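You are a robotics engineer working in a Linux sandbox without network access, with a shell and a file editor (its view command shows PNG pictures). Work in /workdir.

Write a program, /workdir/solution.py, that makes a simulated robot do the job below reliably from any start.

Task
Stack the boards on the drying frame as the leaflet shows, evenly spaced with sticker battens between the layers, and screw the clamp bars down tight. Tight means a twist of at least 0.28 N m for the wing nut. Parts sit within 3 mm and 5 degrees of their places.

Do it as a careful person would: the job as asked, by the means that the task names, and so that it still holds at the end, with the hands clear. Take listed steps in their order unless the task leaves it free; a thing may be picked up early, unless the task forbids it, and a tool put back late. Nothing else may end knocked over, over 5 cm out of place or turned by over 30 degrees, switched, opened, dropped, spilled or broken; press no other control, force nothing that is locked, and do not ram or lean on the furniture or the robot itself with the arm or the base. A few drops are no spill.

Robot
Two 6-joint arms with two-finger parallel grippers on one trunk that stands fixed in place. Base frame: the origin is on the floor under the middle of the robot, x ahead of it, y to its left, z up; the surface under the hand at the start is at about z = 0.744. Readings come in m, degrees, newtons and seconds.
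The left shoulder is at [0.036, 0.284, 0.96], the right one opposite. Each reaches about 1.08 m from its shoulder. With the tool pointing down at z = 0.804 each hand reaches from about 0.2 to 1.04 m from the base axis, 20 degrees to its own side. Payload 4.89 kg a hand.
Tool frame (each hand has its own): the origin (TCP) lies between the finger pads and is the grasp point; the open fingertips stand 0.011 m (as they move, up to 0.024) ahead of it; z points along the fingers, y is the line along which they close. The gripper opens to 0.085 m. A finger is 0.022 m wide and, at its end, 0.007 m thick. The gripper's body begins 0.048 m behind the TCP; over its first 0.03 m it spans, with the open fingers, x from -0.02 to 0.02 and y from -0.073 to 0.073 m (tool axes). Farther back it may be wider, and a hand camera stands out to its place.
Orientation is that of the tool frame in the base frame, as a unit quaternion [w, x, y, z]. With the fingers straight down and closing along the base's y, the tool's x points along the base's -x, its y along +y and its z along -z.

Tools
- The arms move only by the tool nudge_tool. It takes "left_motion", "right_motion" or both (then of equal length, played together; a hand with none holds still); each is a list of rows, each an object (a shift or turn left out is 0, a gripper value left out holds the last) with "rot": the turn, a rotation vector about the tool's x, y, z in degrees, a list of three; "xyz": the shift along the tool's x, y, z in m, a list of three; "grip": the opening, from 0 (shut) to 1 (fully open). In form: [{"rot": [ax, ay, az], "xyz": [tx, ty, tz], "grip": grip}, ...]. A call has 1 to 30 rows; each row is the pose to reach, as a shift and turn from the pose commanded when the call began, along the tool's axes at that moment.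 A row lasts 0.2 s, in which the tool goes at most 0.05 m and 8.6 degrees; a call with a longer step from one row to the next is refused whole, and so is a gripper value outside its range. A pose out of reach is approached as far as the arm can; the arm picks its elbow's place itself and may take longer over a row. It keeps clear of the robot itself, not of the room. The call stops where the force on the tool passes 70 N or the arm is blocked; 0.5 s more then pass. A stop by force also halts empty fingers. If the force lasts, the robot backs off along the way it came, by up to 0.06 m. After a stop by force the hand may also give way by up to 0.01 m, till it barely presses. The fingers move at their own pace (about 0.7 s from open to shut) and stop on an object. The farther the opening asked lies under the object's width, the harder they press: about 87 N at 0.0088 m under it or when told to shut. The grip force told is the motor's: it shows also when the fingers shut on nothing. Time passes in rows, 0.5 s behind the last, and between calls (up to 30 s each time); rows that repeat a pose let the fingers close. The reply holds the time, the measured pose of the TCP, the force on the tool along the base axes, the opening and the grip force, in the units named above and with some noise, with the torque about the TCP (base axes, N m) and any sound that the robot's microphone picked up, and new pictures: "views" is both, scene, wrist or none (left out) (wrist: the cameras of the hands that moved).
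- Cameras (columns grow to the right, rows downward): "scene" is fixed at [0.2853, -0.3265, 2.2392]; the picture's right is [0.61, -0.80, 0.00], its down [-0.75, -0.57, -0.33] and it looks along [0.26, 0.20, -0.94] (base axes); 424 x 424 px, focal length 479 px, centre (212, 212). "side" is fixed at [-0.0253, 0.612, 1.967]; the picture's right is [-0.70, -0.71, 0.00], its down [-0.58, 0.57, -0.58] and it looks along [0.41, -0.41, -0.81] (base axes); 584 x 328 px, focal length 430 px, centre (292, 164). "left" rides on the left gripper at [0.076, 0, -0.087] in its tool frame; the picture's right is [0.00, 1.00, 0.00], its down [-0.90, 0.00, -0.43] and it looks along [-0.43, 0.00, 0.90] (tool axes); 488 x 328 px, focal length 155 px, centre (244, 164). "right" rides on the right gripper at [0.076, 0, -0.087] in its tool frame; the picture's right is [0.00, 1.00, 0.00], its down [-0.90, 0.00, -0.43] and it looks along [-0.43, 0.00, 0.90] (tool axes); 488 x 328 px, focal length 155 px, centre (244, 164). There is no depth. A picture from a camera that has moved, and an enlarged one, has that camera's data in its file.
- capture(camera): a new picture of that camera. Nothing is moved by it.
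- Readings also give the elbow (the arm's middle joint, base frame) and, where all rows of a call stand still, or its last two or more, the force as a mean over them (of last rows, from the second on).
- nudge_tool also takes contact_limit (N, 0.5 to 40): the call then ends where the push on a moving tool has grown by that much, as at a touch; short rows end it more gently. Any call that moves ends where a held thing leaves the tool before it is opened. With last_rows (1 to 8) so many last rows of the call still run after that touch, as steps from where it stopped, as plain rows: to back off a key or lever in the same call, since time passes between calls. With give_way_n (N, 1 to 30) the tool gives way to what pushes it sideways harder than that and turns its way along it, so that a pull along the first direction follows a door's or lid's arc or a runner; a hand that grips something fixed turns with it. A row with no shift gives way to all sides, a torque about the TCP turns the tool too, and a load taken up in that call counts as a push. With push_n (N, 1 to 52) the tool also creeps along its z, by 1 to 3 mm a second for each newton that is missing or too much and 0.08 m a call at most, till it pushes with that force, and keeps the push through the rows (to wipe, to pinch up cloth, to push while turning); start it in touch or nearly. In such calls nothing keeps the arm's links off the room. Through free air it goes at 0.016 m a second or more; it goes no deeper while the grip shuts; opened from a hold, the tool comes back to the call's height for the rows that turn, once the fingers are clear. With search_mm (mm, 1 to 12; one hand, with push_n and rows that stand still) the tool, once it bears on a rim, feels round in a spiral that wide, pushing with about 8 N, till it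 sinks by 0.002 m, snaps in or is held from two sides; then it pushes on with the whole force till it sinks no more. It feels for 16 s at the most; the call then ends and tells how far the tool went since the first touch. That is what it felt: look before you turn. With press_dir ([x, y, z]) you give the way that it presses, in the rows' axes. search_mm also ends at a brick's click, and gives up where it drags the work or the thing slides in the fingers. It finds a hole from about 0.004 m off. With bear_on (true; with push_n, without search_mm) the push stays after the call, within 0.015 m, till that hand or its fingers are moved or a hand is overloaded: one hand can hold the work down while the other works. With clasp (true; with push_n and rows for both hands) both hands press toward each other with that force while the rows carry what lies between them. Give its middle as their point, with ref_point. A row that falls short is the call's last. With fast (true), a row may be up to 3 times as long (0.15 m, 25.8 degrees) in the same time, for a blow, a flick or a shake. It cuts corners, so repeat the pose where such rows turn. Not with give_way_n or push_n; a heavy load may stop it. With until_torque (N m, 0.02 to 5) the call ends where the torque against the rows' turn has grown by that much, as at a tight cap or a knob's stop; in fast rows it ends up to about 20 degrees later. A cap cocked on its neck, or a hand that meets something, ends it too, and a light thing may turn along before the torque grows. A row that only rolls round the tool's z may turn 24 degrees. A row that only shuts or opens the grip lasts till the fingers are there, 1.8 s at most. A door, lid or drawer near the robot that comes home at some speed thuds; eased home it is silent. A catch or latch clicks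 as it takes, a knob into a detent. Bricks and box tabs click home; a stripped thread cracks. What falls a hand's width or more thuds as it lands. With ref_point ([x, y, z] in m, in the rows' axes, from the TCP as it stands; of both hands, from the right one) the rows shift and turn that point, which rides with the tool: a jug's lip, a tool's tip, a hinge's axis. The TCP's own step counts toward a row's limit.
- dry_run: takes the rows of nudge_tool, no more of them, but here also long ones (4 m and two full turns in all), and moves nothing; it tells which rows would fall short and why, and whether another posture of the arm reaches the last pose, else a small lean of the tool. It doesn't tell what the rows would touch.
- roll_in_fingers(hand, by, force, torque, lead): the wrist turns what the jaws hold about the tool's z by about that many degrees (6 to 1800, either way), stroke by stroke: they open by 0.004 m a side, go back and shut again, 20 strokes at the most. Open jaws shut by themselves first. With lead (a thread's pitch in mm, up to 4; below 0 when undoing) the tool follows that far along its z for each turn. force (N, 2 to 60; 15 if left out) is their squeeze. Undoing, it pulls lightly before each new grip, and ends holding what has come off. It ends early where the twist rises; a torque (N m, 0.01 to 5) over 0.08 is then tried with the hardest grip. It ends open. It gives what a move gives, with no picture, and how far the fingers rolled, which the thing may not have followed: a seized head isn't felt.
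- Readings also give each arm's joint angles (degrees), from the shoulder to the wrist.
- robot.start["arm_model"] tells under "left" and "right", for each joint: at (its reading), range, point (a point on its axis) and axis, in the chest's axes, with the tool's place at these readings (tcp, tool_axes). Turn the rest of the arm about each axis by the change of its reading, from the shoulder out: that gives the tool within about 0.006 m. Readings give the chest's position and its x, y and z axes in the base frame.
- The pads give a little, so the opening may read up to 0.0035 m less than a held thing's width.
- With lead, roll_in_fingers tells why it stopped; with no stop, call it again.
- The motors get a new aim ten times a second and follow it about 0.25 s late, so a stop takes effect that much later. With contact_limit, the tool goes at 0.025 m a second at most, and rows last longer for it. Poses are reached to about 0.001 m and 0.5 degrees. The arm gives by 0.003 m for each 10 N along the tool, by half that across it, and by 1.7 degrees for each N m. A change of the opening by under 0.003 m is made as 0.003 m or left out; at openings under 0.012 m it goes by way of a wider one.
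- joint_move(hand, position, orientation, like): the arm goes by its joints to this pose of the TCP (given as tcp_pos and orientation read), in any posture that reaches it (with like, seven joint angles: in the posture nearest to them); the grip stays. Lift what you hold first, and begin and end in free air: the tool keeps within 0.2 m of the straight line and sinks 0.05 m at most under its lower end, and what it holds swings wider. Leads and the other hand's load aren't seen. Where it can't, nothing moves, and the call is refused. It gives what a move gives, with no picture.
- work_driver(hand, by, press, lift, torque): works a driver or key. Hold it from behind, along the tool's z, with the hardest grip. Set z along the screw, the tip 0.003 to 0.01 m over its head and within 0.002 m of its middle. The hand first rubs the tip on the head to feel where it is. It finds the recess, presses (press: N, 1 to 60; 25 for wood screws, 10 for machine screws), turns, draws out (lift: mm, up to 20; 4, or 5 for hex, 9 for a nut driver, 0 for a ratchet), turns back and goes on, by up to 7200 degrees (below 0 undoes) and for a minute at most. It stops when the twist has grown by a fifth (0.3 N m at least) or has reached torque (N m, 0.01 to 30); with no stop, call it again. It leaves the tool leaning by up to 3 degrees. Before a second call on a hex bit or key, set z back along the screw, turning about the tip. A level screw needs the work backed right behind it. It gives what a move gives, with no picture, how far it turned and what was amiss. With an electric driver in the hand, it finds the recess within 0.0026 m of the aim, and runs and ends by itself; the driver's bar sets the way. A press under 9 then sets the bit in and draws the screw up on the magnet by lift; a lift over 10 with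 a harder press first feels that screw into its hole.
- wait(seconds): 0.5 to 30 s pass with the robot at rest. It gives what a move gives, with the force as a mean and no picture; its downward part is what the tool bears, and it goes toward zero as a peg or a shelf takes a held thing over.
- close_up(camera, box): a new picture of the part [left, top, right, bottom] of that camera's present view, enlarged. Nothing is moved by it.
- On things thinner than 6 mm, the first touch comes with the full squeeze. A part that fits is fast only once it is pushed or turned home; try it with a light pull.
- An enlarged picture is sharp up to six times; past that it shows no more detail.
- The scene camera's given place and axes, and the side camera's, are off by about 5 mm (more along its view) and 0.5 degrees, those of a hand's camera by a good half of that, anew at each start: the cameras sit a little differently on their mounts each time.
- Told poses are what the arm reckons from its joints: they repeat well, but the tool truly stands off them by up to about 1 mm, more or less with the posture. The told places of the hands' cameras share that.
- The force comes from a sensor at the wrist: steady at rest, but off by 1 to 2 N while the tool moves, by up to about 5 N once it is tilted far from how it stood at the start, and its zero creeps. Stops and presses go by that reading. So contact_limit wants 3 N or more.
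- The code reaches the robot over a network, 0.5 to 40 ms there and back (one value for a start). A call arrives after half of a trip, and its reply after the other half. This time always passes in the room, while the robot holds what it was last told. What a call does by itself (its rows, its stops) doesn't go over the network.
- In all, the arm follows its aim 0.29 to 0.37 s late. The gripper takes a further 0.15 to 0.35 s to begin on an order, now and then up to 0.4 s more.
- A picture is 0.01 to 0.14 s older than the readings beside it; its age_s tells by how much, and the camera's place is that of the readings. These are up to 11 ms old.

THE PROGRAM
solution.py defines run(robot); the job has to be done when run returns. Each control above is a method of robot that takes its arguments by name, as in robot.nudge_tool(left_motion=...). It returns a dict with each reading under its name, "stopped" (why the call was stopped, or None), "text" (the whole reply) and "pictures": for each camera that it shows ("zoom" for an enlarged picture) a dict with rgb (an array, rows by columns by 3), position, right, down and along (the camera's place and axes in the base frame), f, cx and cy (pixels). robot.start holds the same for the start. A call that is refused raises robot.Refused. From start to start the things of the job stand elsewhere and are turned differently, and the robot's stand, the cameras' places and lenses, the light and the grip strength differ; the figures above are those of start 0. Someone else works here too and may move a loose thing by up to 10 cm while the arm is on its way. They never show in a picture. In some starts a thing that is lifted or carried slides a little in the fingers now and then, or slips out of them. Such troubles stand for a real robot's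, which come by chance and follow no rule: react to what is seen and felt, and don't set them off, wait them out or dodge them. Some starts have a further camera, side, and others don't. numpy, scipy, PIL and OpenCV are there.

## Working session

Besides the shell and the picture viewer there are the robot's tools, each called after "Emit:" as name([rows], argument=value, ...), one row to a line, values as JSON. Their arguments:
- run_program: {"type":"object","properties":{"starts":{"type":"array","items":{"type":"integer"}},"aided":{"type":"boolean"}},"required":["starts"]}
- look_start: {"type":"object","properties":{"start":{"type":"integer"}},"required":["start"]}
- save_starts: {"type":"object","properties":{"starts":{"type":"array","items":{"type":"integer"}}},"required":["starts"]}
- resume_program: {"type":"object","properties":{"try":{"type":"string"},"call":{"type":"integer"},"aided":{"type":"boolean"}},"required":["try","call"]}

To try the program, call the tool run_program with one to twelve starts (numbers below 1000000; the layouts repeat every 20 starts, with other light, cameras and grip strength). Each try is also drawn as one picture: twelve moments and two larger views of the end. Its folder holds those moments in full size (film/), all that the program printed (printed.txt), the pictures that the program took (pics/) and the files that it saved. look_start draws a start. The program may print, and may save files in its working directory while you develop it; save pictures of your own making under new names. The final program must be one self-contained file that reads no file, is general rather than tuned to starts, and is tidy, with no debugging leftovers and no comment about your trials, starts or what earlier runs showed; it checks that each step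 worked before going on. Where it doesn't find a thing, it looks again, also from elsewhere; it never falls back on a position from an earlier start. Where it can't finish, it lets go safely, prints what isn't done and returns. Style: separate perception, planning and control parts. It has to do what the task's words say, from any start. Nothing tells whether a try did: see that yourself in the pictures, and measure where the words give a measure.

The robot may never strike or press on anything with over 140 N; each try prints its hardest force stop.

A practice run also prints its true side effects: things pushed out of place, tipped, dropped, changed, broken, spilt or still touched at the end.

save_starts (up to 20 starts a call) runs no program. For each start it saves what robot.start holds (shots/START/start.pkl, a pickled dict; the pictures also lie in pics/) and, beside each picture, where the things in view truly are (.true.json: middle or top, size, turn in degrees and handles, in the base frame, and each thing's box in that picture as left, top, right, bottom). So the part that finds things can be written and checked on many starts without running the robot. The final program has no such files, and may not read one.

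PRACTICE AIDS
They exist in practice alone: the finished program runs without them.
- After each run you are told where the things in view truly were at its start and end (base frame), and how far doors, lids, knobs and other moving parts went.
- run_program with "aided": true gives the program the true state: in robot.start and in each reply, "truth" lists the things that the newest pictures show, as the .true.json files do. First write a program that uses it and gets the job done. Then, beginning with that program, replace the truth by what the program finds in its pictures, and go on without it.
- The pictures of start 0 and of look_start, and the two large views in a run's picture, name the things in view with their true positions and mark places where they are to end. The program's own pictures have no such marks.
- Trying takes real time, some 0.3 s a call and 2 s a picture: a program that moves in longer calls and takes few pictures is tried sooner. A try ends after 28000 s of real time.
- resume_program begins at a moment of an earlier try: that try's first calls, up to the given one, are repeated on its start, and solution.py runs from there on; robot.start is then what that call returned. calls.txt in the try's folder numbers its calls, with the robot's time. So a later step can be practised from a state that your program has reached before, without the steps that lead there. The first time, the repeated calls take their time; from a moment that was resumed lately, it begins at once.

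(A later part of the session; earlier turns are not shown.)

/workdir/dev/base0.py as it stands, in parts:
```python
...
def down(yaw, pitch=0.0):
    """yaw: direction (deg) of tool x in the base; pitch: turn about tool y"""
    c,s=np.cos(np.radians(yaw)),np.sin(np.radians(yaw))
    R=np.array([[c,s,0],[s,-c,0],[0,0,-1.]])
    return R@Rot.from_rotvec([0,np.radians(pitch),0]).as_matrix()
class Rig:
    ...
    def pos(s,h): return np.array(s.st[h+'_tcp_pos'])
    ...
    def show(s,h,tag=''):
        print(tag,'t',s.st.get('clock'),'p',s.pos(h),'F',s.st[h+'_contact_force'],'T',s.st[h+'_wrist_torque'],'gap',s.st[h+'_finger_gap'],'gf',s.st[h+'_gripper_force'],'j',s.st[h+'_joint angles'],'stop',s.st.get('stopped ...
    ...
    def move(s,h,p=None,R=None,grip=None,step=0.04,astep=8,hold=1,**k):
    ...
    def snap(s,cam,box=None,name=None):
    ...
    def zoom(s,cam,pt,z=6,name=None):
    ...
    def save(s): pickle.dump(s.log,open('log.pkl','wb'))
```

View /workdir/tmp/a.png

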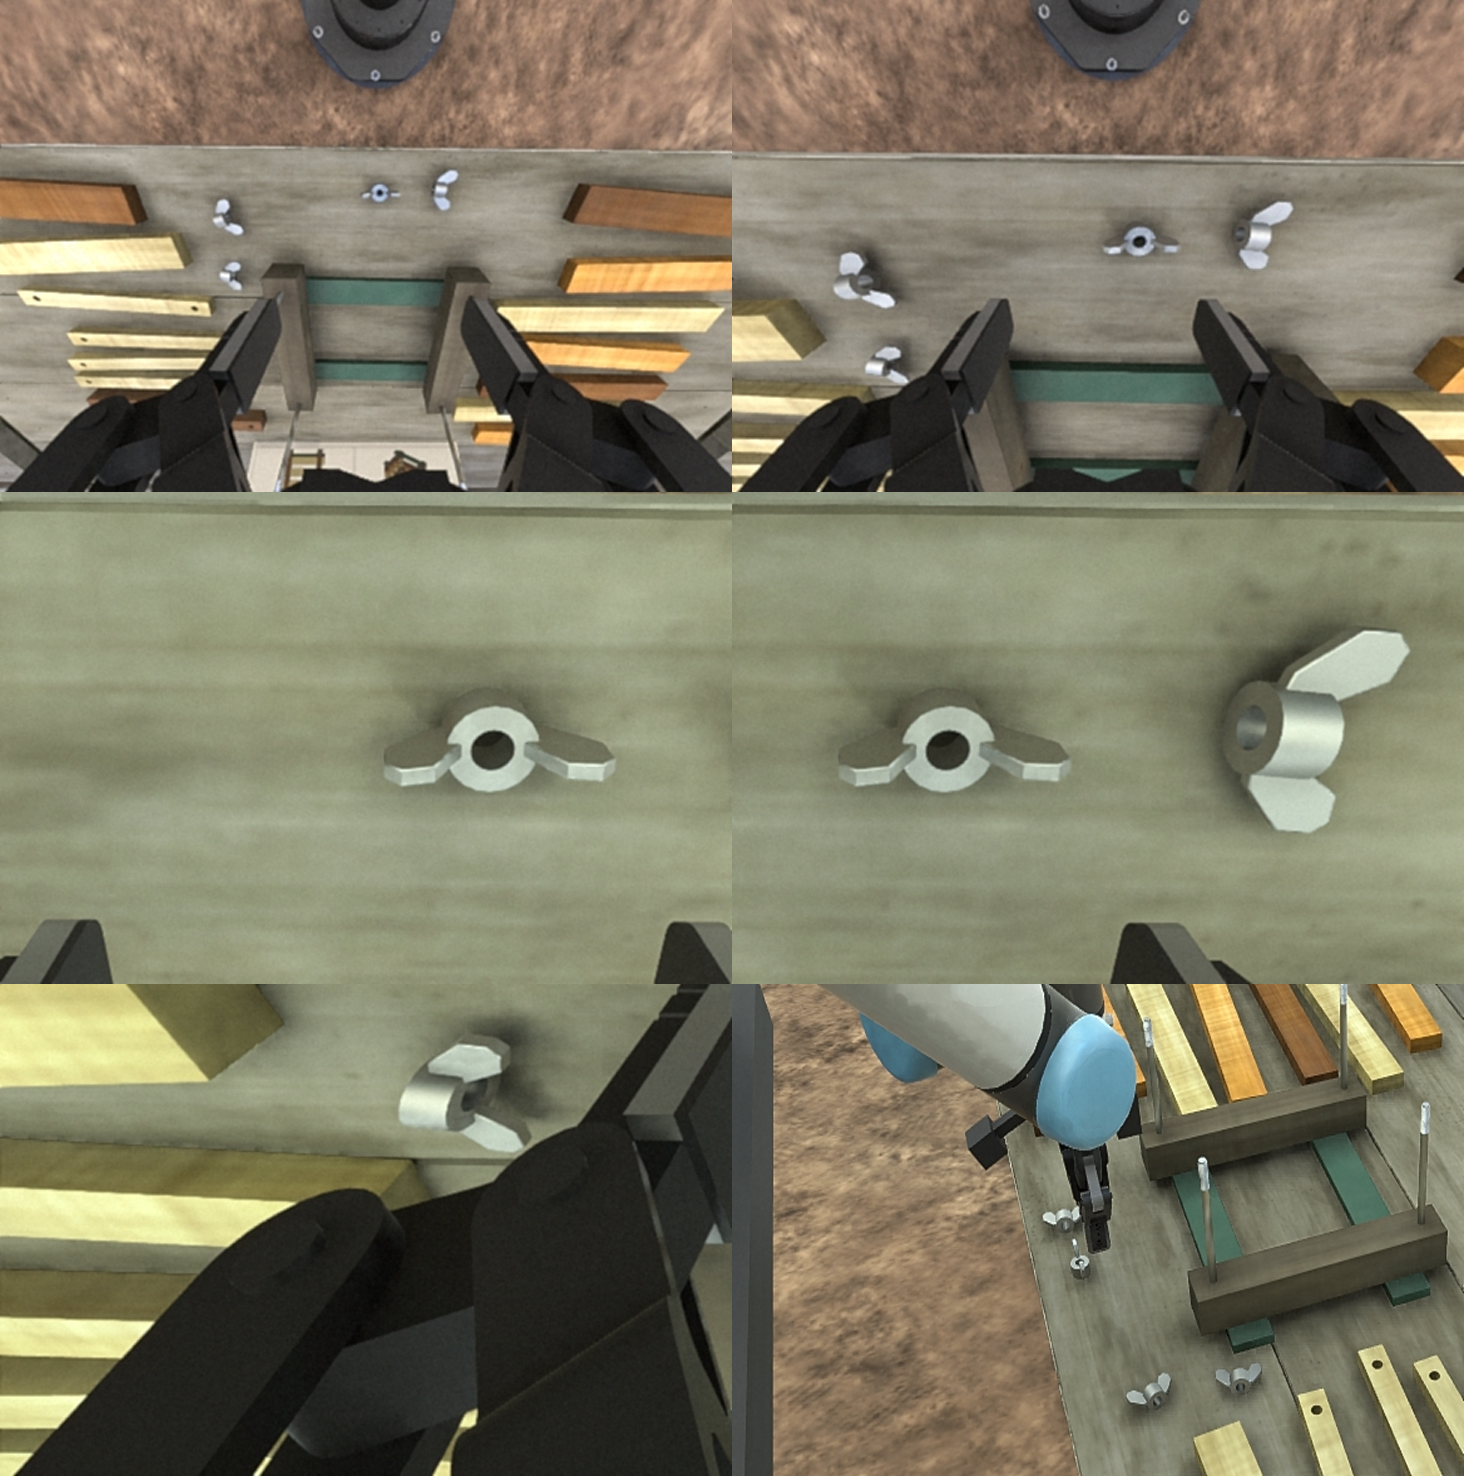

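View /workdir/tmp/b.png

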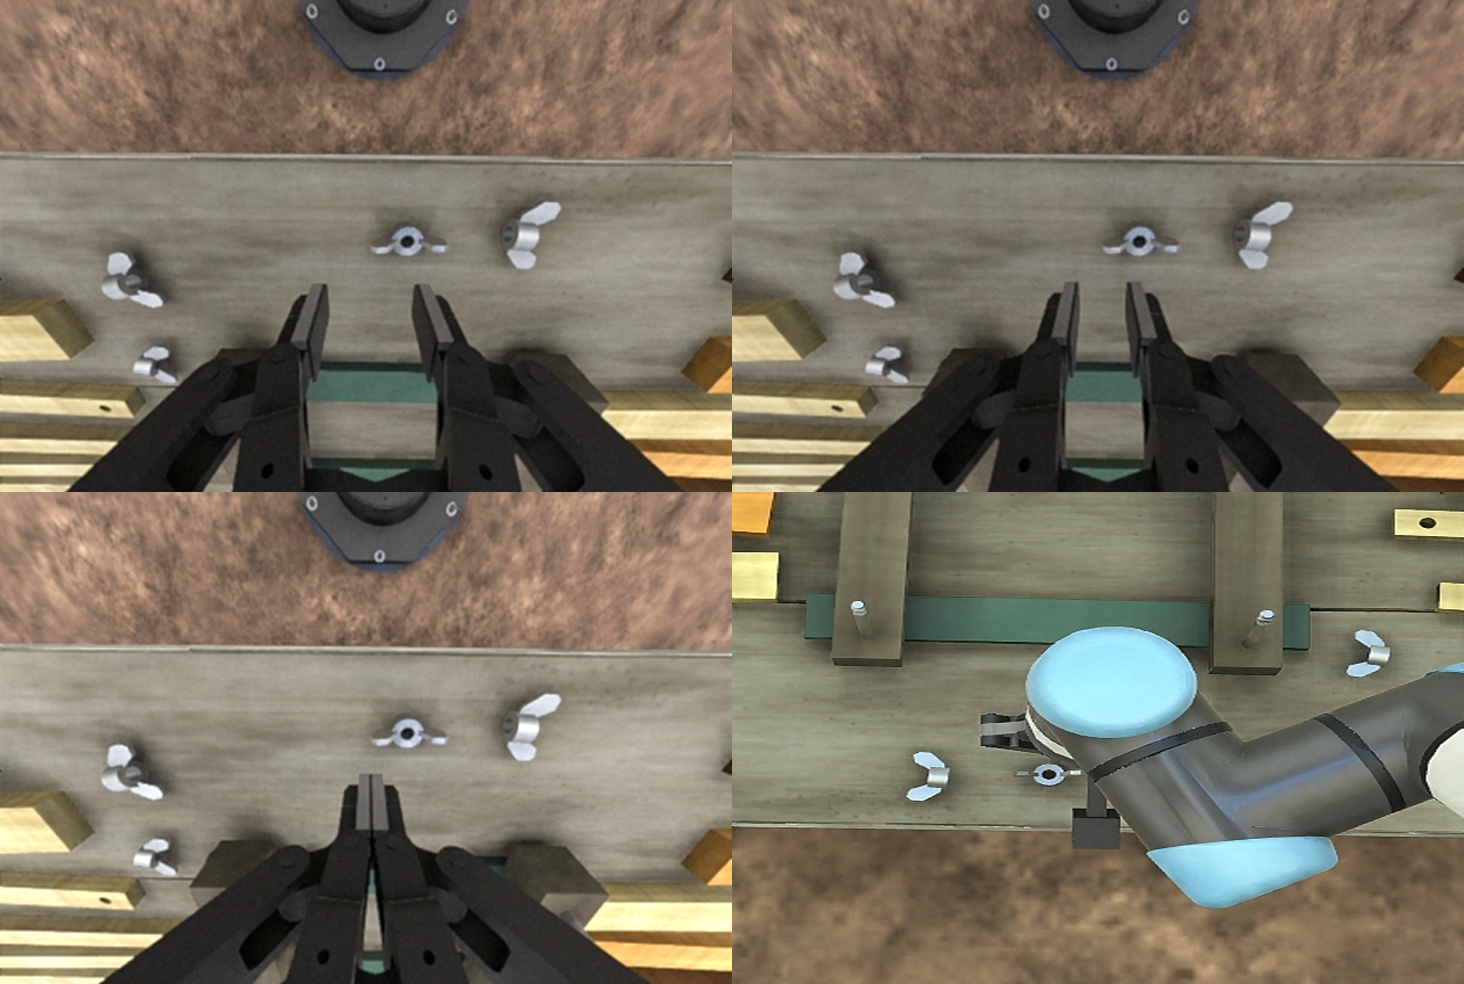

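```bash
cd /workdir/dev; cat > e2.py <<'E'
def run(robot):
    g=Rig(robot); t0=time.time()
    T=robot.start['truth']
    fr=[t for t in T if t['name']=='drying frame'][0]
    zt=fr['foot_top_z'][0]; c=np.array(fr['centre'][:2]+[zt])
    pickle.dump(T,open('truth.pkl','wb'))
    park={'left':[0.30,0.75,1.15],'right':[0.30,-0.75,1.15]}
    for h in park: g.move(h,park[h],down(180)); g.show(h)
    g.snap('scene',name='scene')
    for i,b in enumerate([[0,0,230,230],[194,0,424,230],[0,194,230,424],[194,194,424,424]]): g.snap('scene',b,name=f'scene{i}')
    for h,sg in (('left',1),('right',-1)):
        k=0
        g.move(h,c+[0,sg*0.33,0.42],down(180)); g.snap(h,name=f'{h}_over'); g.snap(h,[0,0,488,328],name=f'{h}_overz')
        for yaw,pitch,H,dx in [(180,0,0.33,0),(180,0,0.22,0),(180,25,0.25,0),(180,-20,0.25,0),(180+sg*90,0,0.33,0),(180+sg*90,0,0.22,0),(180+sg*90,25,0.25,0),(180+sg*90,-20,0.25,0),(180,0,0.28,0),(180-sg*90,0,0.33,0),(180-sg*90,0,0.22,0)]:
            R=down(yaw,pitch)
            p=c+[0,0,0.06]-R[:,2]*(H-0.06)-R[:,0]*0.03
            g.move(h,p,R,hold=3); g.show(h,f'{yaw} {pitch} {g.pos(h)-p}')
            g.snap(h,name=f'{h}_f{k}'); g.zoom(h,c+[0,0,0.06],1.7,name=f'{h}_z{k}'); k+=1
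        g.move(h,c+[0,sg*0.2,0.35],down(180))
        g.move(h,park[h],down(180))
    print(time.time()-t0)
    g.save()
E
cat base0.py e2.py > ../solution.py; cd ..; python3 - <<'E'
import pickle,numpy as np
from scipy.spatial.transform import Rotation as Rot
np.set_printoptions(precision=4,suppress=True,linewidth=200)
for s in range(8):
    d=pickle.load(open(f'shots/{s}/start.pkl','rb'))
    for h in('left','right'):
        w,x,y,z=d[h+'_orientation']; R=Rot.from_quat([x,y,z,w]).as_matrix(); p=d['pictures'][h]
        print(s,h,d[h+'_tcp_pos'],d[h+'_orientation'],R.T@(p['position']-d[h+'_tcp_pos']),R.T@p['along'],R.T@p['right'],d[h+'_joint angles'])
for p in pickle.load(open('runs/003_start2/log.pkl','rb')):
    if p['cam']=='right':
        t,R,g=p['right']; print(p['name'],R.T@(p['position']-t),R.T@p['along'],R.T@p['right'],p['f'],p['cx'],p['cy'],p['box'])
E
```

```text
0 left [0.5236, 0.2003, 1.0386] [0.0, 0.0, 1.0, 0.0] [ 0.0765 -0.0006 -0.0859] [-0.4302 -0.0011  0.9028] [-0.0004  1.      0.0011] [10.2, 2.3, 0.0, 103.1, 105.4, 90.0, 10.2]
0 right [0.6139, -0.2031, 1.0287] [0.0, 0.0, 1.0, 0.0] [ 0.0759 -0.0001 -0.0867] [-0.4308 -0.0008  0.9024] [-0.0009  1.      0.0005] [8.4, 13.8, 0.0, 91.3, 105.1, 90.0, 8.4]
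1 left [0.4695, 0.4618, 1.1027] [0.0, -0.001, 1.0, 0.0] [ 0.0766 -0.0002 -0.0861] [-0.4309 -0.0001  0.9023] [-0.0013  1.     -0.0005] [-24.8, -13.8, 0.0, 107.9, 94.1, 90.0, -24.8]
1 right [0.5907, -0.053, 1.0339] [0.0, -0.001, 1.0, 0.001] [ 0.0758 -0.0001 -0.0869] [-0.4294 -0.0011  0.9031] [-0.0018  1.      0.0003] [22.6, 20.4, 0.0, 81.7, 102.1, 89.9, 22.6]
2 left [0.6665, 0.2748, 1.0726] [0.0, 0.0, 1.0, 0.0] [ 0.0766 -0.0004 -0.0862] [-0.4294  0.0023  0.9031] [ 0.0008  1.     -0.0021] [1.0, 16.5, 0.0, 81.2, 97.8, 90.0, 1.1]
2 right [0.5508, -0.2219, 1.0447] [0.0, 0.0, 1.0, 0.0] [ 0.076  -0.0003 -0.0867] [-0.429   0.0015  0.9033] [ 0.0009  1.     -0.0012] [7.3, 4.3, 0.0, 100.0, 104.3, 90.0, 7.3]
3 left [0.524, 0.2783, 1.0432] [0.0, -0.001, 1.0, 0.0] [ 0.0763 -0.0005 -0.086 ] [-0.4319 -0.0007  0.902 ] [-0.0002  1.      0.0007] [1.0, -1.7, 0.0, 106.4, 104.7, 90.0, 1.0]
3 right [0.543, -0.1399, 1.0896] [0.0, 0.0, 1.0, 0.0] [ 0.0759 -0.0005 -0.0865] [-0.4323  0.0004  0.9017] [0.0008 1.     0.    ] [16.2, 7.2, 0.0, 90.2, 97.4, 90.0, 16.2]
4 left [0.6412, 0.3045, 1.0502] [-0.001, 0.0, 1.0, 0.0] [ 0.0766 -0.0005 -0.0861] [-0.4318 -0.0011  0.9019] [0.0005 1.     0.0015] [-1.9, 12.8, 0.0, 89.3, 102.0, 90.0, -1.8]
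4 right [0.5287, -0.1859, 1.0914] [0.0, 0.0, 1.0, 0.0] [ 0.0761 -0.0001 -0.0867] [-0.4312 -0.0016  0.9023] [-0.0009  1.      0.0014] [11.7, 2.4, 0.0, 95.1, 97.5, 90.0, 11.8]
5 left [0.5831, 0.2668, 1.0874] [0.0, 0.0, 1.0, 0.0] [ 0.0767 -0.0008 -0.0862] [-0.4296  0.0023  0.9031] [ 0.0003  1.     -0.0023] [2.1, 5.4, 0.0, 92.5, 97.9, 90.0, 2.1]
5 right [0.5682, -0.2247, 0.9958] [0.0, 0.0, 1.0, 0.0] [ 0.0758 -0.0001 -0.0868] [-0.4291  0.0026  0.9033] [ 0.0002  1.     -0.0027] [6.8, 8.5, 0.0, 102.8, 111.3, 90.0, 6.8]
6 left [0.6643, 0.279, 1.0454] [0.0, 0.0, 1.0, 0.0] [ 0.0763 -0.0006 -0.0861] [-0.4299 -0.001   0.9028] [-0.0006  1.      0.0008] [0.7, 16.7, 0.0, 85.0, 101.7, 90.0, 0.7]
6 right [0.5231, -0.2006, 1.0769] [0.0, 0.0, 1.0, 0.0] [ 0.0759 -0.0001 -0.0869] [-0.4304 -0.0016  0.9027] [-0.0015  1.      0.001 ] [10.2, 1.1, 0.0, 98.5, 99.7, 90.0, 10.2]
7 left [0.6316, 0.2572, 1.002] [0.0, 0.0, 1.0, 0.0] [ 0.0763 -0.0008 -0.0861] [-0.4314  0.0021  0.9022] [ 0.0011  1.     -0.0017] [2.9, 14.7, 0.0, 94.2, 108.9, 90.0, 2.9]
7 right [0.585, -0.2005, 1.0457] [0.0, 0.0, 1.0, 0.0] [ 0.0756 -0.0003 -0.0869] [-0.4307  0.0013  0.9025] [ 0.0001  1.     -0.0013] [9.1, 9.7, 0.0, 93.7, 103.4, 90.0, 9.1]Traceback (most recent call last):
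  File "<stdin>", line 11, in <module>
ValueError: setting an array element with a sequence. The requested array has an inhomogeneous shape after 1 dimensions. The detected shape was (3,) + inhomogeneous part.
```

Emit:
run_program(starts=[2,3,6], aided=true)

```text
start 2: the program ran to its end; ended at 86 s after 83 calls; force stops 0; side effects: none; picture: runs/004_start2/film.png
truly, at the start (base frame, m): drying frame middle [0.667, -0.024, 0.819], turned -91.0 degrees; dark board middle [0.476, 0.349, 0.749], turned -95.0 degrees; dark board middle [0.779, 0.31, 0.749], turned -91.0 degrees; dark board middle [0.458, -0.443, 0.749], turned -93.0 degrees; sticker batten middle [0.603, -0.374, 0.747], turned 86.0 degrees; sticker batten middle [0.675, -0.35, 0.747], turned -92.0 degrees; orange board middle [0.554, 0.375, 0.749], turned 92.0 degrees; orange board middle [0.696, 0.301, 0.749], turned -95.0 degrees; orange board middle [0.931, 0.332, 0.749], turned -93.0 degrees; sticker batten middle [0.724, -0.38, 0.747], turned -89.0 degrees; sticker batten middle [0.772, -0.393, 0.747], turned -92.0 degrees; pale board middle [0.624, 0.295, 0.749], turned -90.0 degrees; pale board middle [0.843, 0.277, 0.749], turned -89.0 degrees; pale board middle [0.53, -0.409, 0.749], turned -87.0 degrees; clamp bar middle [0.824, -0.39, 0.751], turned -92.0 degrees; clamp bar middle [0.881, -0.351, 0.751], turned -91.0 degrees
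truly, at the end (base frame, m): drying frame middle [0.667, -0.024, 0.819], turned -91.0 degrees; dark board middle [0.476, 0.349, 0.749], turned -95.0 degrees; dark board middle [0.779, 0.31, 0.749], turned -91.0 degrees; dark board middle [0.458, -0.443, 0.749], turned -93.0 degrees; sticker batten middle [0.603, -0.374, 0.747], turned 86.0 degrees; sticker batten middle [0.675, -0.35, 0.747], turned -92.0 degrees; orange board middle [0.554, 0.375, 0.749], turned 92.0 degrees; orange board middle [0.696, 0.301, 0.749], turned -95.0 degrees; orange board middle [0.931, 0.332, 0.749], turned -93.0 degrees; sticker batten middle [0.724, -0.38, 0.747], turned -89.0 degrees; sticker batten middle [0.772, -0.393, 0.747], turned -92.0 degrees; pale board middle [0.624, 0.295, 0.749], turned -90.0 degrees; pale board middle [0.843, 0.277, 0.749], turned -89.0 degrees; pale board middle [0.53, -0.409, 0.749], turned -87.0 degrees; clamp bar middle [0.824, -0.39, 0.751], turned -92.0 degrees; clamp bar middle [0.881, -0.351, 0.751], turned -91.0 degrees
0.6967 -0.0241  1.0206] F [0.7, 0.0, 0.3] T [-0.01, 0.09, -0.01] gap 0.0852 gf 0.0 j [25.0, 40.0, 0.0, 53.4, 93.4, 90.1, 25.1] stop None
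90 0 [ 0.0002  0.     -0.0002] t 37.8 p [ 0.6672 -0.054   1.0698] F [0.6, -0.1, 0.3] T [0.02, 0.08, -0.01] gap 0.0852 gf 0.0 j [28.0, 39.0, 0.0, 47.9, 86.8, 90.0, -62.0] stop None
90 0 [-0.0003 -0.0001 -0.0002] t 39.6 p [ 0.6667 -0.0541  0.9598] F [0.7, -0.2, 0.5] T [0.03, 0.09, -0.01] gap 0.0852 gf 0.1 j [28.0, 40.3, 0.0, 61.8, 102.1, 90.0, -61.9] stop None
180 0 [ 0.0005 -0.0001  0.0002] t 53.9 p [ 0.6975 -0.0241  1.0702] F [-0.6, -0.7, 0.4] T [0.08, -0.1, 0.0] gap 0.0852 gf 0.0 j [21.5, 35.4, 0.0, 53.7, 89.1, 90.0, 21.5] stop None
180 0 [ 0.0002 -0.0001  0.0004] t 55.8 p [ 0.6972 -0.0241  0.9604] F [-0.6, -0.1, 0.7] T [0.0, -0.09, 0.0] gap 0.0852 gf 0.1 j [21.6, 37.4, 0.0, 66.7, 104.1, 90.0, 21.5] stop None
180 25 [-0.0151 -0.0002  0.0001] t 57.3 p [ 0.7594 -0.0242  0.9596] F [-0.1, -0.3, 0.3] T [0.01, -0.04, 0.02] gap 0.0852 gf 0.1 j [18.1, 67.7, 0.0, 7.7, 56.2, 83.9, 17.0] stop None
180 -20 [0.0003 0.0005 0.0004] t 59.8 p [ 0.6305 -0.0235  0.9892] F [-0.4, -0.1, 0.0] T [0.06, -0.06, -0.03] gap 0.0852 gf 0.0 j [26.7, 22.7, 0.0, 92.2, 132.7, 98.7, 25.3] stop None
90 0 [-0.0006  0.     -0.0002] t 63.5 p [ 0.6664 -0.054   1.0698] F [-0.5, 0.0, -0.3] T [-0.01, -0.08, 0.0] gap 0.0852 gf 0.2 j [20.3, 28.5, 0.0, 64.6, 93.4, 90.2, 110.4] stop None
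90 0 [-0.0001  0.0003  0.0003] t 65.3 p [ 0.6669 -0.0537  0.9603] F [-0.6, 0.2, 0.7] T [-0.03, -0.1, 0.0] gap 0.0852 gf 0.0 j [20.2, 31.7, 0.0, 76.1, 107.6, 90.0, 110.3] stop None
90 25 [ 0.0002 -0.0003  0.0004] t 67.3 p [ 0.6672 -0.1318  0.9599] F [0.1, 0.2, -0.3] T [-0.02, 0.05, 0.06] gap 0.0852 gf 0.1 j [4.8, 23.6, 0.0, 92.9, 118.6, 65.0, 95.4] stop None
90 -20 [-0.0004 -0.0003 -0.0007] t 69.8 p [0.6666 0.0125 0.9881] F [-1.5, -0.9, 0.6] T [0.16, -0.23, 0.03] gap 0.0852 gf 0.1 j [30.6, 43.9, 0.0, 50.8, 84.4, 107.1, 122.3] stop None
180 0 [-0.0001  0.     -0.0001] t 73.4 p [ 0.6969 -0.024   1.0199] F [-0.9, -0.4, 0.0] T [0.06, -0.12, -0.01] gap 0.0852 gf 0.0 j [21.6, 35.8, 0.0, 60.4, 96.1, 90.1, 21.2] stop None
270 0 [ 0.0001  0.0004 -0.0001] t 77.1 p [0.6671 0.0064 1.0699] F [-0.4, -0.1, -0.1] T [0.01, -0.09, -0.01] gap 0.0852 gf 0.1 j [24.7, 34.0, 0.0, 56.0, 90.0, 90.1, -65.2] stop None
270 0 [0.0005 0.0003 0.0007] t 78.9 p [0.6675 0.0063 0.9607] F [-0.8, -0.6, 0.7] T [0.09, -0.13, 0.01] gap 0.0852 gf 0.0 j [24.5, 36.2, 0.0, 68.6, 104.8, 89.6, -65.3] stop None
46.48920130729675

start 3: the program ran to its end; ended at 90 s after 83 calls; force stops 0; side effects: none; picture: runs/004_start3/film.png
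truly, at the start (base frame, m): drying frame middle [0.647, 0.017, 0.819], turned -83.0 degrees; dark board middle [0.353, 0.389, 0.748], turned 101.0 degrees; dark board middle [0.667, 0.417, 0.748], turned -83.0 degrees; dark board middle [0.452, -0.394, 0.748], turned -85.0 degrees; sticker batten middle [0.57, -0.314, 0.746], turned -81.0 degrees; sticker batten middle [0.645, -0.302, 0.746], turned -82.0 degrees; orange board middle [0.442, 0.323, 0.748], turned -86.0 degrees; orange board middle [0.604, 0.351, 0.748], turned -86.0 degrees; orange board middle [0.832, 0.418, 0.748], turned -85.0 degrees; sticker batten middle [0.69, -0.307, 0.746], turned -84.0 degrees; sticker batten middle [0.736, -0.276, 0.746], turned -83.0 degrees; pale board middle [0.521, 0.392, 0.748], turned -79.0 degrees; pale board middle [0.764, 0.352, 0.748], turned -80.0 degrees; pale board middle [0.515, -0.382, 0.748], turned -86.0 degrees; clamp bar middle [0.809, -0.322, 0.75], turned -84.0 degrees; clamp bar middle [0.853, -0.215, 0.75], turned 98.0 degrees
truly, at the end (base frame, m): drying frame middle [0.647, 0.017, 0.819], turned -83.0 degrees; dark board middle [0.353, 0.389, 0.748], turned 101.0 degrees; dark board middle [0.667, 0.417, 0.748], turned -83.0 degrees; dark board middle [0.452, -0.394, 0.748], turned -85.0 degrees; sticker batten middle [0.57, -0.314, 0.746], turned -81.0 degrees; sticker batten middle [0.645, -0.302, 0.746], turned -82.0 degrees; orange board middle [0.442, 0.323, 0.748], turned -86.0 degrees; orange board middle [0.604, 0.351, 0.748], turned -86.0 degrees; orange board middle [0.832, 0.418, 0.748], turned -85.0 degrees; sticker batten middle [0.69, -0.307, 0.746], turned -84.0 degrees; sticker batten middle [0.736, -0.276, 0.746],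 turned -83.0 degrees; pale board middle [0.521, 0.392, 0.748], turned -79.0 degrees; pale board middle [0.764, 0.352, 0.748], turned -80.0 degrees; pale board middle [0.515, -0.382, 0.748], turned -86.0 degrees; clamp bar middle [0.809, -0.322, 0.75], turned -84.0 degrees; clamp bar middle [0.853, -0.215, 0.75], turned 98.0 degrees
 0.0009] t 36.2 p [0.677  0.0166 1.0199] F [0.0, 0.0, 0.0] T [0.01, 0.02, -0.01] gap 0.0853 gf 0.1 j [22.7, 33.8, 0.0, 63.7, 97.4, 90.1, 22.7] stop None
90 0 [-0.0005 -0.0005 -0.0004] t 40.0 p [ 0.6465 -0.0135  1.0686] F [0.5, 0.1, 0.0] T [0.0, 0.09, 0.0] gap 0.0853 gf 0.1 j [25.8, 31.8, 0.0, 59.8, 91.9, 89.9, -63.9] stop None
90 0 [ 0.      0.0004 -0.0004] t 42.0 p [ 0.647  -0.0126  0.9586] F [0.2, 0.1, 0.4] T [-0.01, 0.03, 0.0] gap 0.0853 gf 0.0 j [25.8, 34.6, 0.0, 71.4, 105.7, 90.1, -64.3] stop None
180 0 [ 0.0001 -0.0009  0.0006] t 56.4 p [0.6771 0.0161 1.0696] F [-0.6, -0.5, -0.3] T [0.06, -0.09, 0.01] gap 0.0853 gf 0.2 j [25.0, 36.3, 0.0, 52.4, 88.7, 90.0, 25.0] stop None
180 0 [ 0.0003  0.0004 -0.0003] t 58.4 p [0.6773 0.0174 0.9587] F [0.1, -0.3, 0.2] T [0.05, 0.01, -0.01] gap 0.0853 gf 0.0 j [25.1, 38.3, 0.0, 65.4, 103.7, 90.0, 25.1] stop None
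180 25 [-0.0146 -0.0003 -0.0002] t 60.0 p [0.7399 0.0167 0.9583] F [-1.1, 0.1, 0.3] T [-0.03, -0.17, -0.01] gap 0.0853 gf 0.1 j [21.0, 68.4, 0.0, 6.7, 56.3, 82.9, 19.8] stop None
180 -20 [-0.0004  0.0004  0.0008] t 62.7 p [0.6098 0.0174 0.9886] F [0.2, -0.7, 0.5] T [0.13, 0.04, 0.06] gap 0.0853 gf 0.2 j [31.0, 24.0, 0.0, 90.3, 131.5, 100.1, 29.5] stop None
90 0 [ 0.0005 -0.      0.    ] t 66.5 p [ 0.6475 -0.013   1.069 ] F [-0.6, 0.4, 0.1] T [-0.06, -0.09, -0.01] gap 0.0853 gf 0.0 j [23.9, 29.8, 0.0, 62.7, 92.3, 90.0, 113.9] stop None
90 0 [ 0.0003 -0.0001  0.0001] t 68.4 p [ 0.6473 -0.0131  0.9591] F [-0.2, -0.4, 0.6] T [0.06, -0.04, 0.02] gap 0.0853 gf 0.0 j [23.9, 32.5, 0.0, 74.8, 107.2, 90.0, 113.9] stop None
90 25 [-0.0002  0.0006  0.0008] t 70.6 p [ 0.6468 -0.0899  0.9593] F [-1.9, 1.0, -1.2] T [-0.06, -0.21, -0.14] gap 0.0853 gf 0.1 j [8.9, 23.0, 0.0, 94.4, 121.8, 65.3, 99.8] stop None
90 -20 [ 0.     -0.0004 -0.0012] t 73.2 p [0.647  0.0534 0.9866] F [0.9, -0.7, 1.2] T [0.16, 0.1, -0.03] gap 0.0853 gf 0.0 j [33.9, 46.5, 0.0, 46.2, 81.1, 106.2, 125.6] stop None
180 0 [0.0002 0.0001 0.0004] t 77.0 p [0.6772 0.0171 1.0194] F [-0.8, -0.1, 0.5] T [0.0, -0.1, 0.01] gap 0.0853 gf 0.1 j [25.2, 36.8, 0.0, 59.0, 95.7, 90.2, 25.0] stop None
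270 0 [-0.0002  0.0005  0.0002] t 80.8 p [0.6468 0.0475 1.0692] F [-0.5, -0.2, 0.1] T [0.04, -0.07, 0.01] gap 0.0853 gf 0.1 j [28.2, 35.2, 0.0, 54.2, 89.6, 90.0, -61.9] stop None
270 0 [-0.0004 -0.0006 -0.0001] t 82.8 p [0.6466 0.0464 0.9589] F [-0.6, 0.0, 0.8] T [-0.01, -0.09, 0.03] gap 0.0853 gf 0.0 j [28.2, 37.3, 0.0, 67.0, 104.2, 90.0, -61.9] stop None
48.85617518424988

start 6: the program ran to its end; ended at 86 s after 83 calls; force stops 0; side effects: none; picture: runs/004_start6/film.png
truly, at the start (base frame, m): drying frame middle [0.491, -0.078, 0.828], turned -94.0 degrees; dark board middle [0.28, 0.268, 0.757], turned -96.0 degrees; dark board middle [0.565, 0.319, 0.757], turned 89.0 degrees; dark board middle [0.28, -0.435, 0.757], turned 89.0 degrees; sticker batten middle [0.416, -0.378, 0.755], turned -95.0 degrees; sticker batten middle [0.469, -0.438, 0.755], turned -94.0 degrees; orange board middle [0.357, 0.309, 0.757], turned -89.0 degrees; orange board middle [0.503, 0.28, 0.757], turned -91.0 degrees; orange board middle [0.726, 0.28, 0.757], turned -97.0 degrees; sticker batten middle [0.526, -0.404, 0.755], turned -91.0 degrees; sticker batten middle [0.574, -0.396, 0.755], turned -91.0 degrees; pale board middle [0.443, 0.31, 0.757], turned -92.0 degrees; pale board middle [0.642, 0.281, 0.757], turned -95.0 degrees; pale board middle [0.354, -0.408, 0.757], turned -92.0 degrees; clamp bar middle [0.635, -0.408, 0.759], turned -95.0 degrees; clamp bar middle [0.698, -0.398, 0.759], turned -91.0 degrees
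truly, at the end (base frame, m): drying frame middle [0.491, -0.078, 0.828], turned -94.0 degrees; dark board middle [0.28, 0.268, 0.757], turned -96.0 degrees; dark board middle [0.565, 0.319, 0.757], turned 89.0 degrees; dark board middle [0.28, -0.435, 0.757], turned 89.0 degrees; sticker batten middle [0.416, -0.378, 0.755], turned -95.0 degrees; sticker batten middle [0.469, -0.438, 0.755], turned -94.0 degrees; orange board middle [0.357, 0.309, 0.757], turned -89.0 degrees; orange board middle [0.503, 0.28, 0.757], turned -91.0 degrees; orange board middle [0.726, 0.28, 0.757], turned -97.0 degrees; sticker batten middle [0.526, -0.404, 0.755], turned -91.0 degrees; sticker batten middle [0.574, -0.396, 0.755], turned -91.0 degrees; pale board middle [0.443, 0.31, 0.757], turned -92.0 degrees; pale board middle [0.642, 0.281, 0.757], turned -95.0 degrees; pale board middle [0.354, -0.408, 0.757], turned -92.0 degrees; clamp bar middle [0.635, -0.408, 0.759], turned -95.0 degrees; clamp bar middle [0.698, -0.398, 0.759], turned -91.0 degrees
0277] F [-0.1, -0.2, -0.4] T [0.01, -0.02, 0.0] gap 0.0853 gf 0.1 j [36.0, 25.3, 0.0, 75.7, 100.9, 90.3, 35.8] stop None
90 0 [-0.0002  0.0011  0.0007] t 38.5 p [ 0.4908 -0.1069  1.0787] F [-0.2, -0.1, -0.4] T [0.0, -0.03, -0.01] gap 0.0853 gf 0.1 j [39.4, 24.4, 0.0, 69.6, 94.2, 90.1, -50.6] stop None
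90 0 [-0.0003 -0.0007 -0.0002] t 40.4 p [ 0.4907 -0.1087  0.9678] F [-0.3, 0.0, 0.1] T [0.0, -0.05, 0.0] gap 0.0853 gf 0.2 j [39.4, 27.8, 0.0, 80.9, 108.5, 89.7, -50.6] stop None
180 0 [-0.0001 -0.0001  0.    ] t 53.8 p [ 0.5209 -0.0781  1.078 ] F [0.4, 0.1, 0.6] T [0.02, 0.06, -0.01] gap 0.0853 gf 0.1 j [23.1, 9.6, 0.0, 89.1, 98.7, 90.0, 23.1] stop None
180 0 [ 0.     -0.0006 -0.0006] t 55.7 p [ 0.521  -0.0786  0.9674] F [0.0, 0.2, -0.1] T [0.01, 0.03, 0.01] gap 0.0853 gf 0.0 j [23.0, 13.8, 0.0, 100.8, 114.6, 90.0, 23.0] stop None
180 25 [-0.0001  0.0004  0.0003] t 57.8 p [ 0.5984 -0.0776  0.9678] F [-0.2, -0.4, -0.3] T [0.09, -0.01, -0.01] gap 0.0853 gf 0.0 j [17.5, 34.3, 0.0, 68.0, 78.4, 82.8, 15.9] stop None
180 -20 [0.0005 0.0002 0.0001] t 60.2 p [ 0.4547 -0.0778  0.9969] F [0.8, 0.4, 1.2] T [-0.04, 0.17, -0.04] gap 0.0853 gf 0.1 j [30.9, 0.7, 0.0, 118.4, 136.5, 100.2, 29.3] stop None
90 0 [-0.0006  0.0005  0.0001] t 63.9 p [ 0.4904 -0.1075  1.0781] F [-0.5, -0.4, -0.1] T [0.08, -0.08, -0.01] gap 0.0853 gf 0.1 j [21.3, 3.9, 0.0, 95.4, 99.1, 90.0, 111.4] stop None
90 0 [ 0.0006 -0.0003 -0.0001] t 65.8 p [ 0.4916 -0.1083  0.9679] F [-0.3, 0.1, 0.9] T [0.01, -0.04, 0.02] gap 0.0853 gf 0.1 j [21.2, 8.5, 0.0, 107.2, 115.5, 89.9, 111.2] stop None
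90 25 [-0.0001 -0.0001 -0.0001] t 67.8 p [ 0.4909 -0.1856  0.9674] F [-0.2, -0.1, 0.5] T [-0.03, 0.01, -0.01] gap 0.0853 gf 0.1 j [-0.2, -1.2, 0.0, 121.6, 120.7, 65.1, 89.8] stop None
90 -20 [-0.0005  0.      0.0005] t 70.3 p [ 0.4905 -0.0412  0.9973] F [-0.1, -0.6, -0.8] T [0.09, -0.03, 0.0] gap 0.0853 gf 0.1 j [34.6, 19.8, 0.0, 87.2, 95.3, 106.1, 126.1] stop None
180 0 [ 0.0005 -0.0006  0.0003] t 74.0 p [ 0.5215 -0.0786  1.0283] F [0.0, 0.8, 0.5] T [-0.1, 0.01, -0.01] gap 0.0853 gf 0.0 j [23.0, 11.1, 0.0, 94.7, 105.7, 90.1, 23.3] stop None
270 0 [-0.0005  0.     -0.0004] t 77.7 p [ 0.4905 -0.048   1.0776] F [0.4, -0.1, -0.2] T [0.04, 0.06, -0.01] gap 0.0853 gf 0.0 j [27.3, 8.8, 0.0, 90.0, 99.0, 90.2, -62.6] stop None
270 0 [-0.0003  0.0002 -0.    ] t 79.5 p [ 0.4907 -0.0478  0.968 ] F [-0.3, 0.2, 0.5] T [-0.02, -0.01, 0.0] gap 0.0853 gf 0.0 j [27.1, 13.2, 0.0, 101.4, 114.6, 89.8, -63.2] stop None
47.171510457992554
```

```bash
cd /workdir; cat > dev/mont.py <<'E'
#!/usr/bin/env python3
import sys,cv2,numpy as np,os
# usage: mont.py out cols width files...
out,cols,w=sys.argv[1],int(sys.argv[2]),int(sys.argv[3])
ims=[]
for f in sys.argv[4:]:
    x=cv2.imread(f)
    if x is None: continue
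    x=cv2.resize(x,(w,int(w*x.shape[0]/x.shape[1])),interpolation=cv2.INTER_CUBIC if w>x.shape[1] else cv2.INTER_AREA)
    cv2.putText(x,'/'.join(f.split('/')[-2:])[-34:-4],(3,13),0,0.45,(0,255,255),1); ims.append(x)
h=max(x.shape[0] for x in ims)
ims=[np.pad(x,((0,h-x.shape[0]),(0,0),(0,0))) for x in ims]
while len(ims)%cols: ims.append(ims[0]*0)
cv2.imwrite(out,np.vstack([np.hstack(ims[i:i+cols]) for i in range(0,len(ims),cols)]))
E
chmod +x dev/mont.py; dev/mont.py tmp/a.png 3 488 runs/004_start{2,3,6}/scene.png runs/004_start{2,3,6}/left_over.png runs/004_start{2,3,6}/left_overz.png runs/004_start{2,3,6}/right_z0.png
```

```text
(no output)
```

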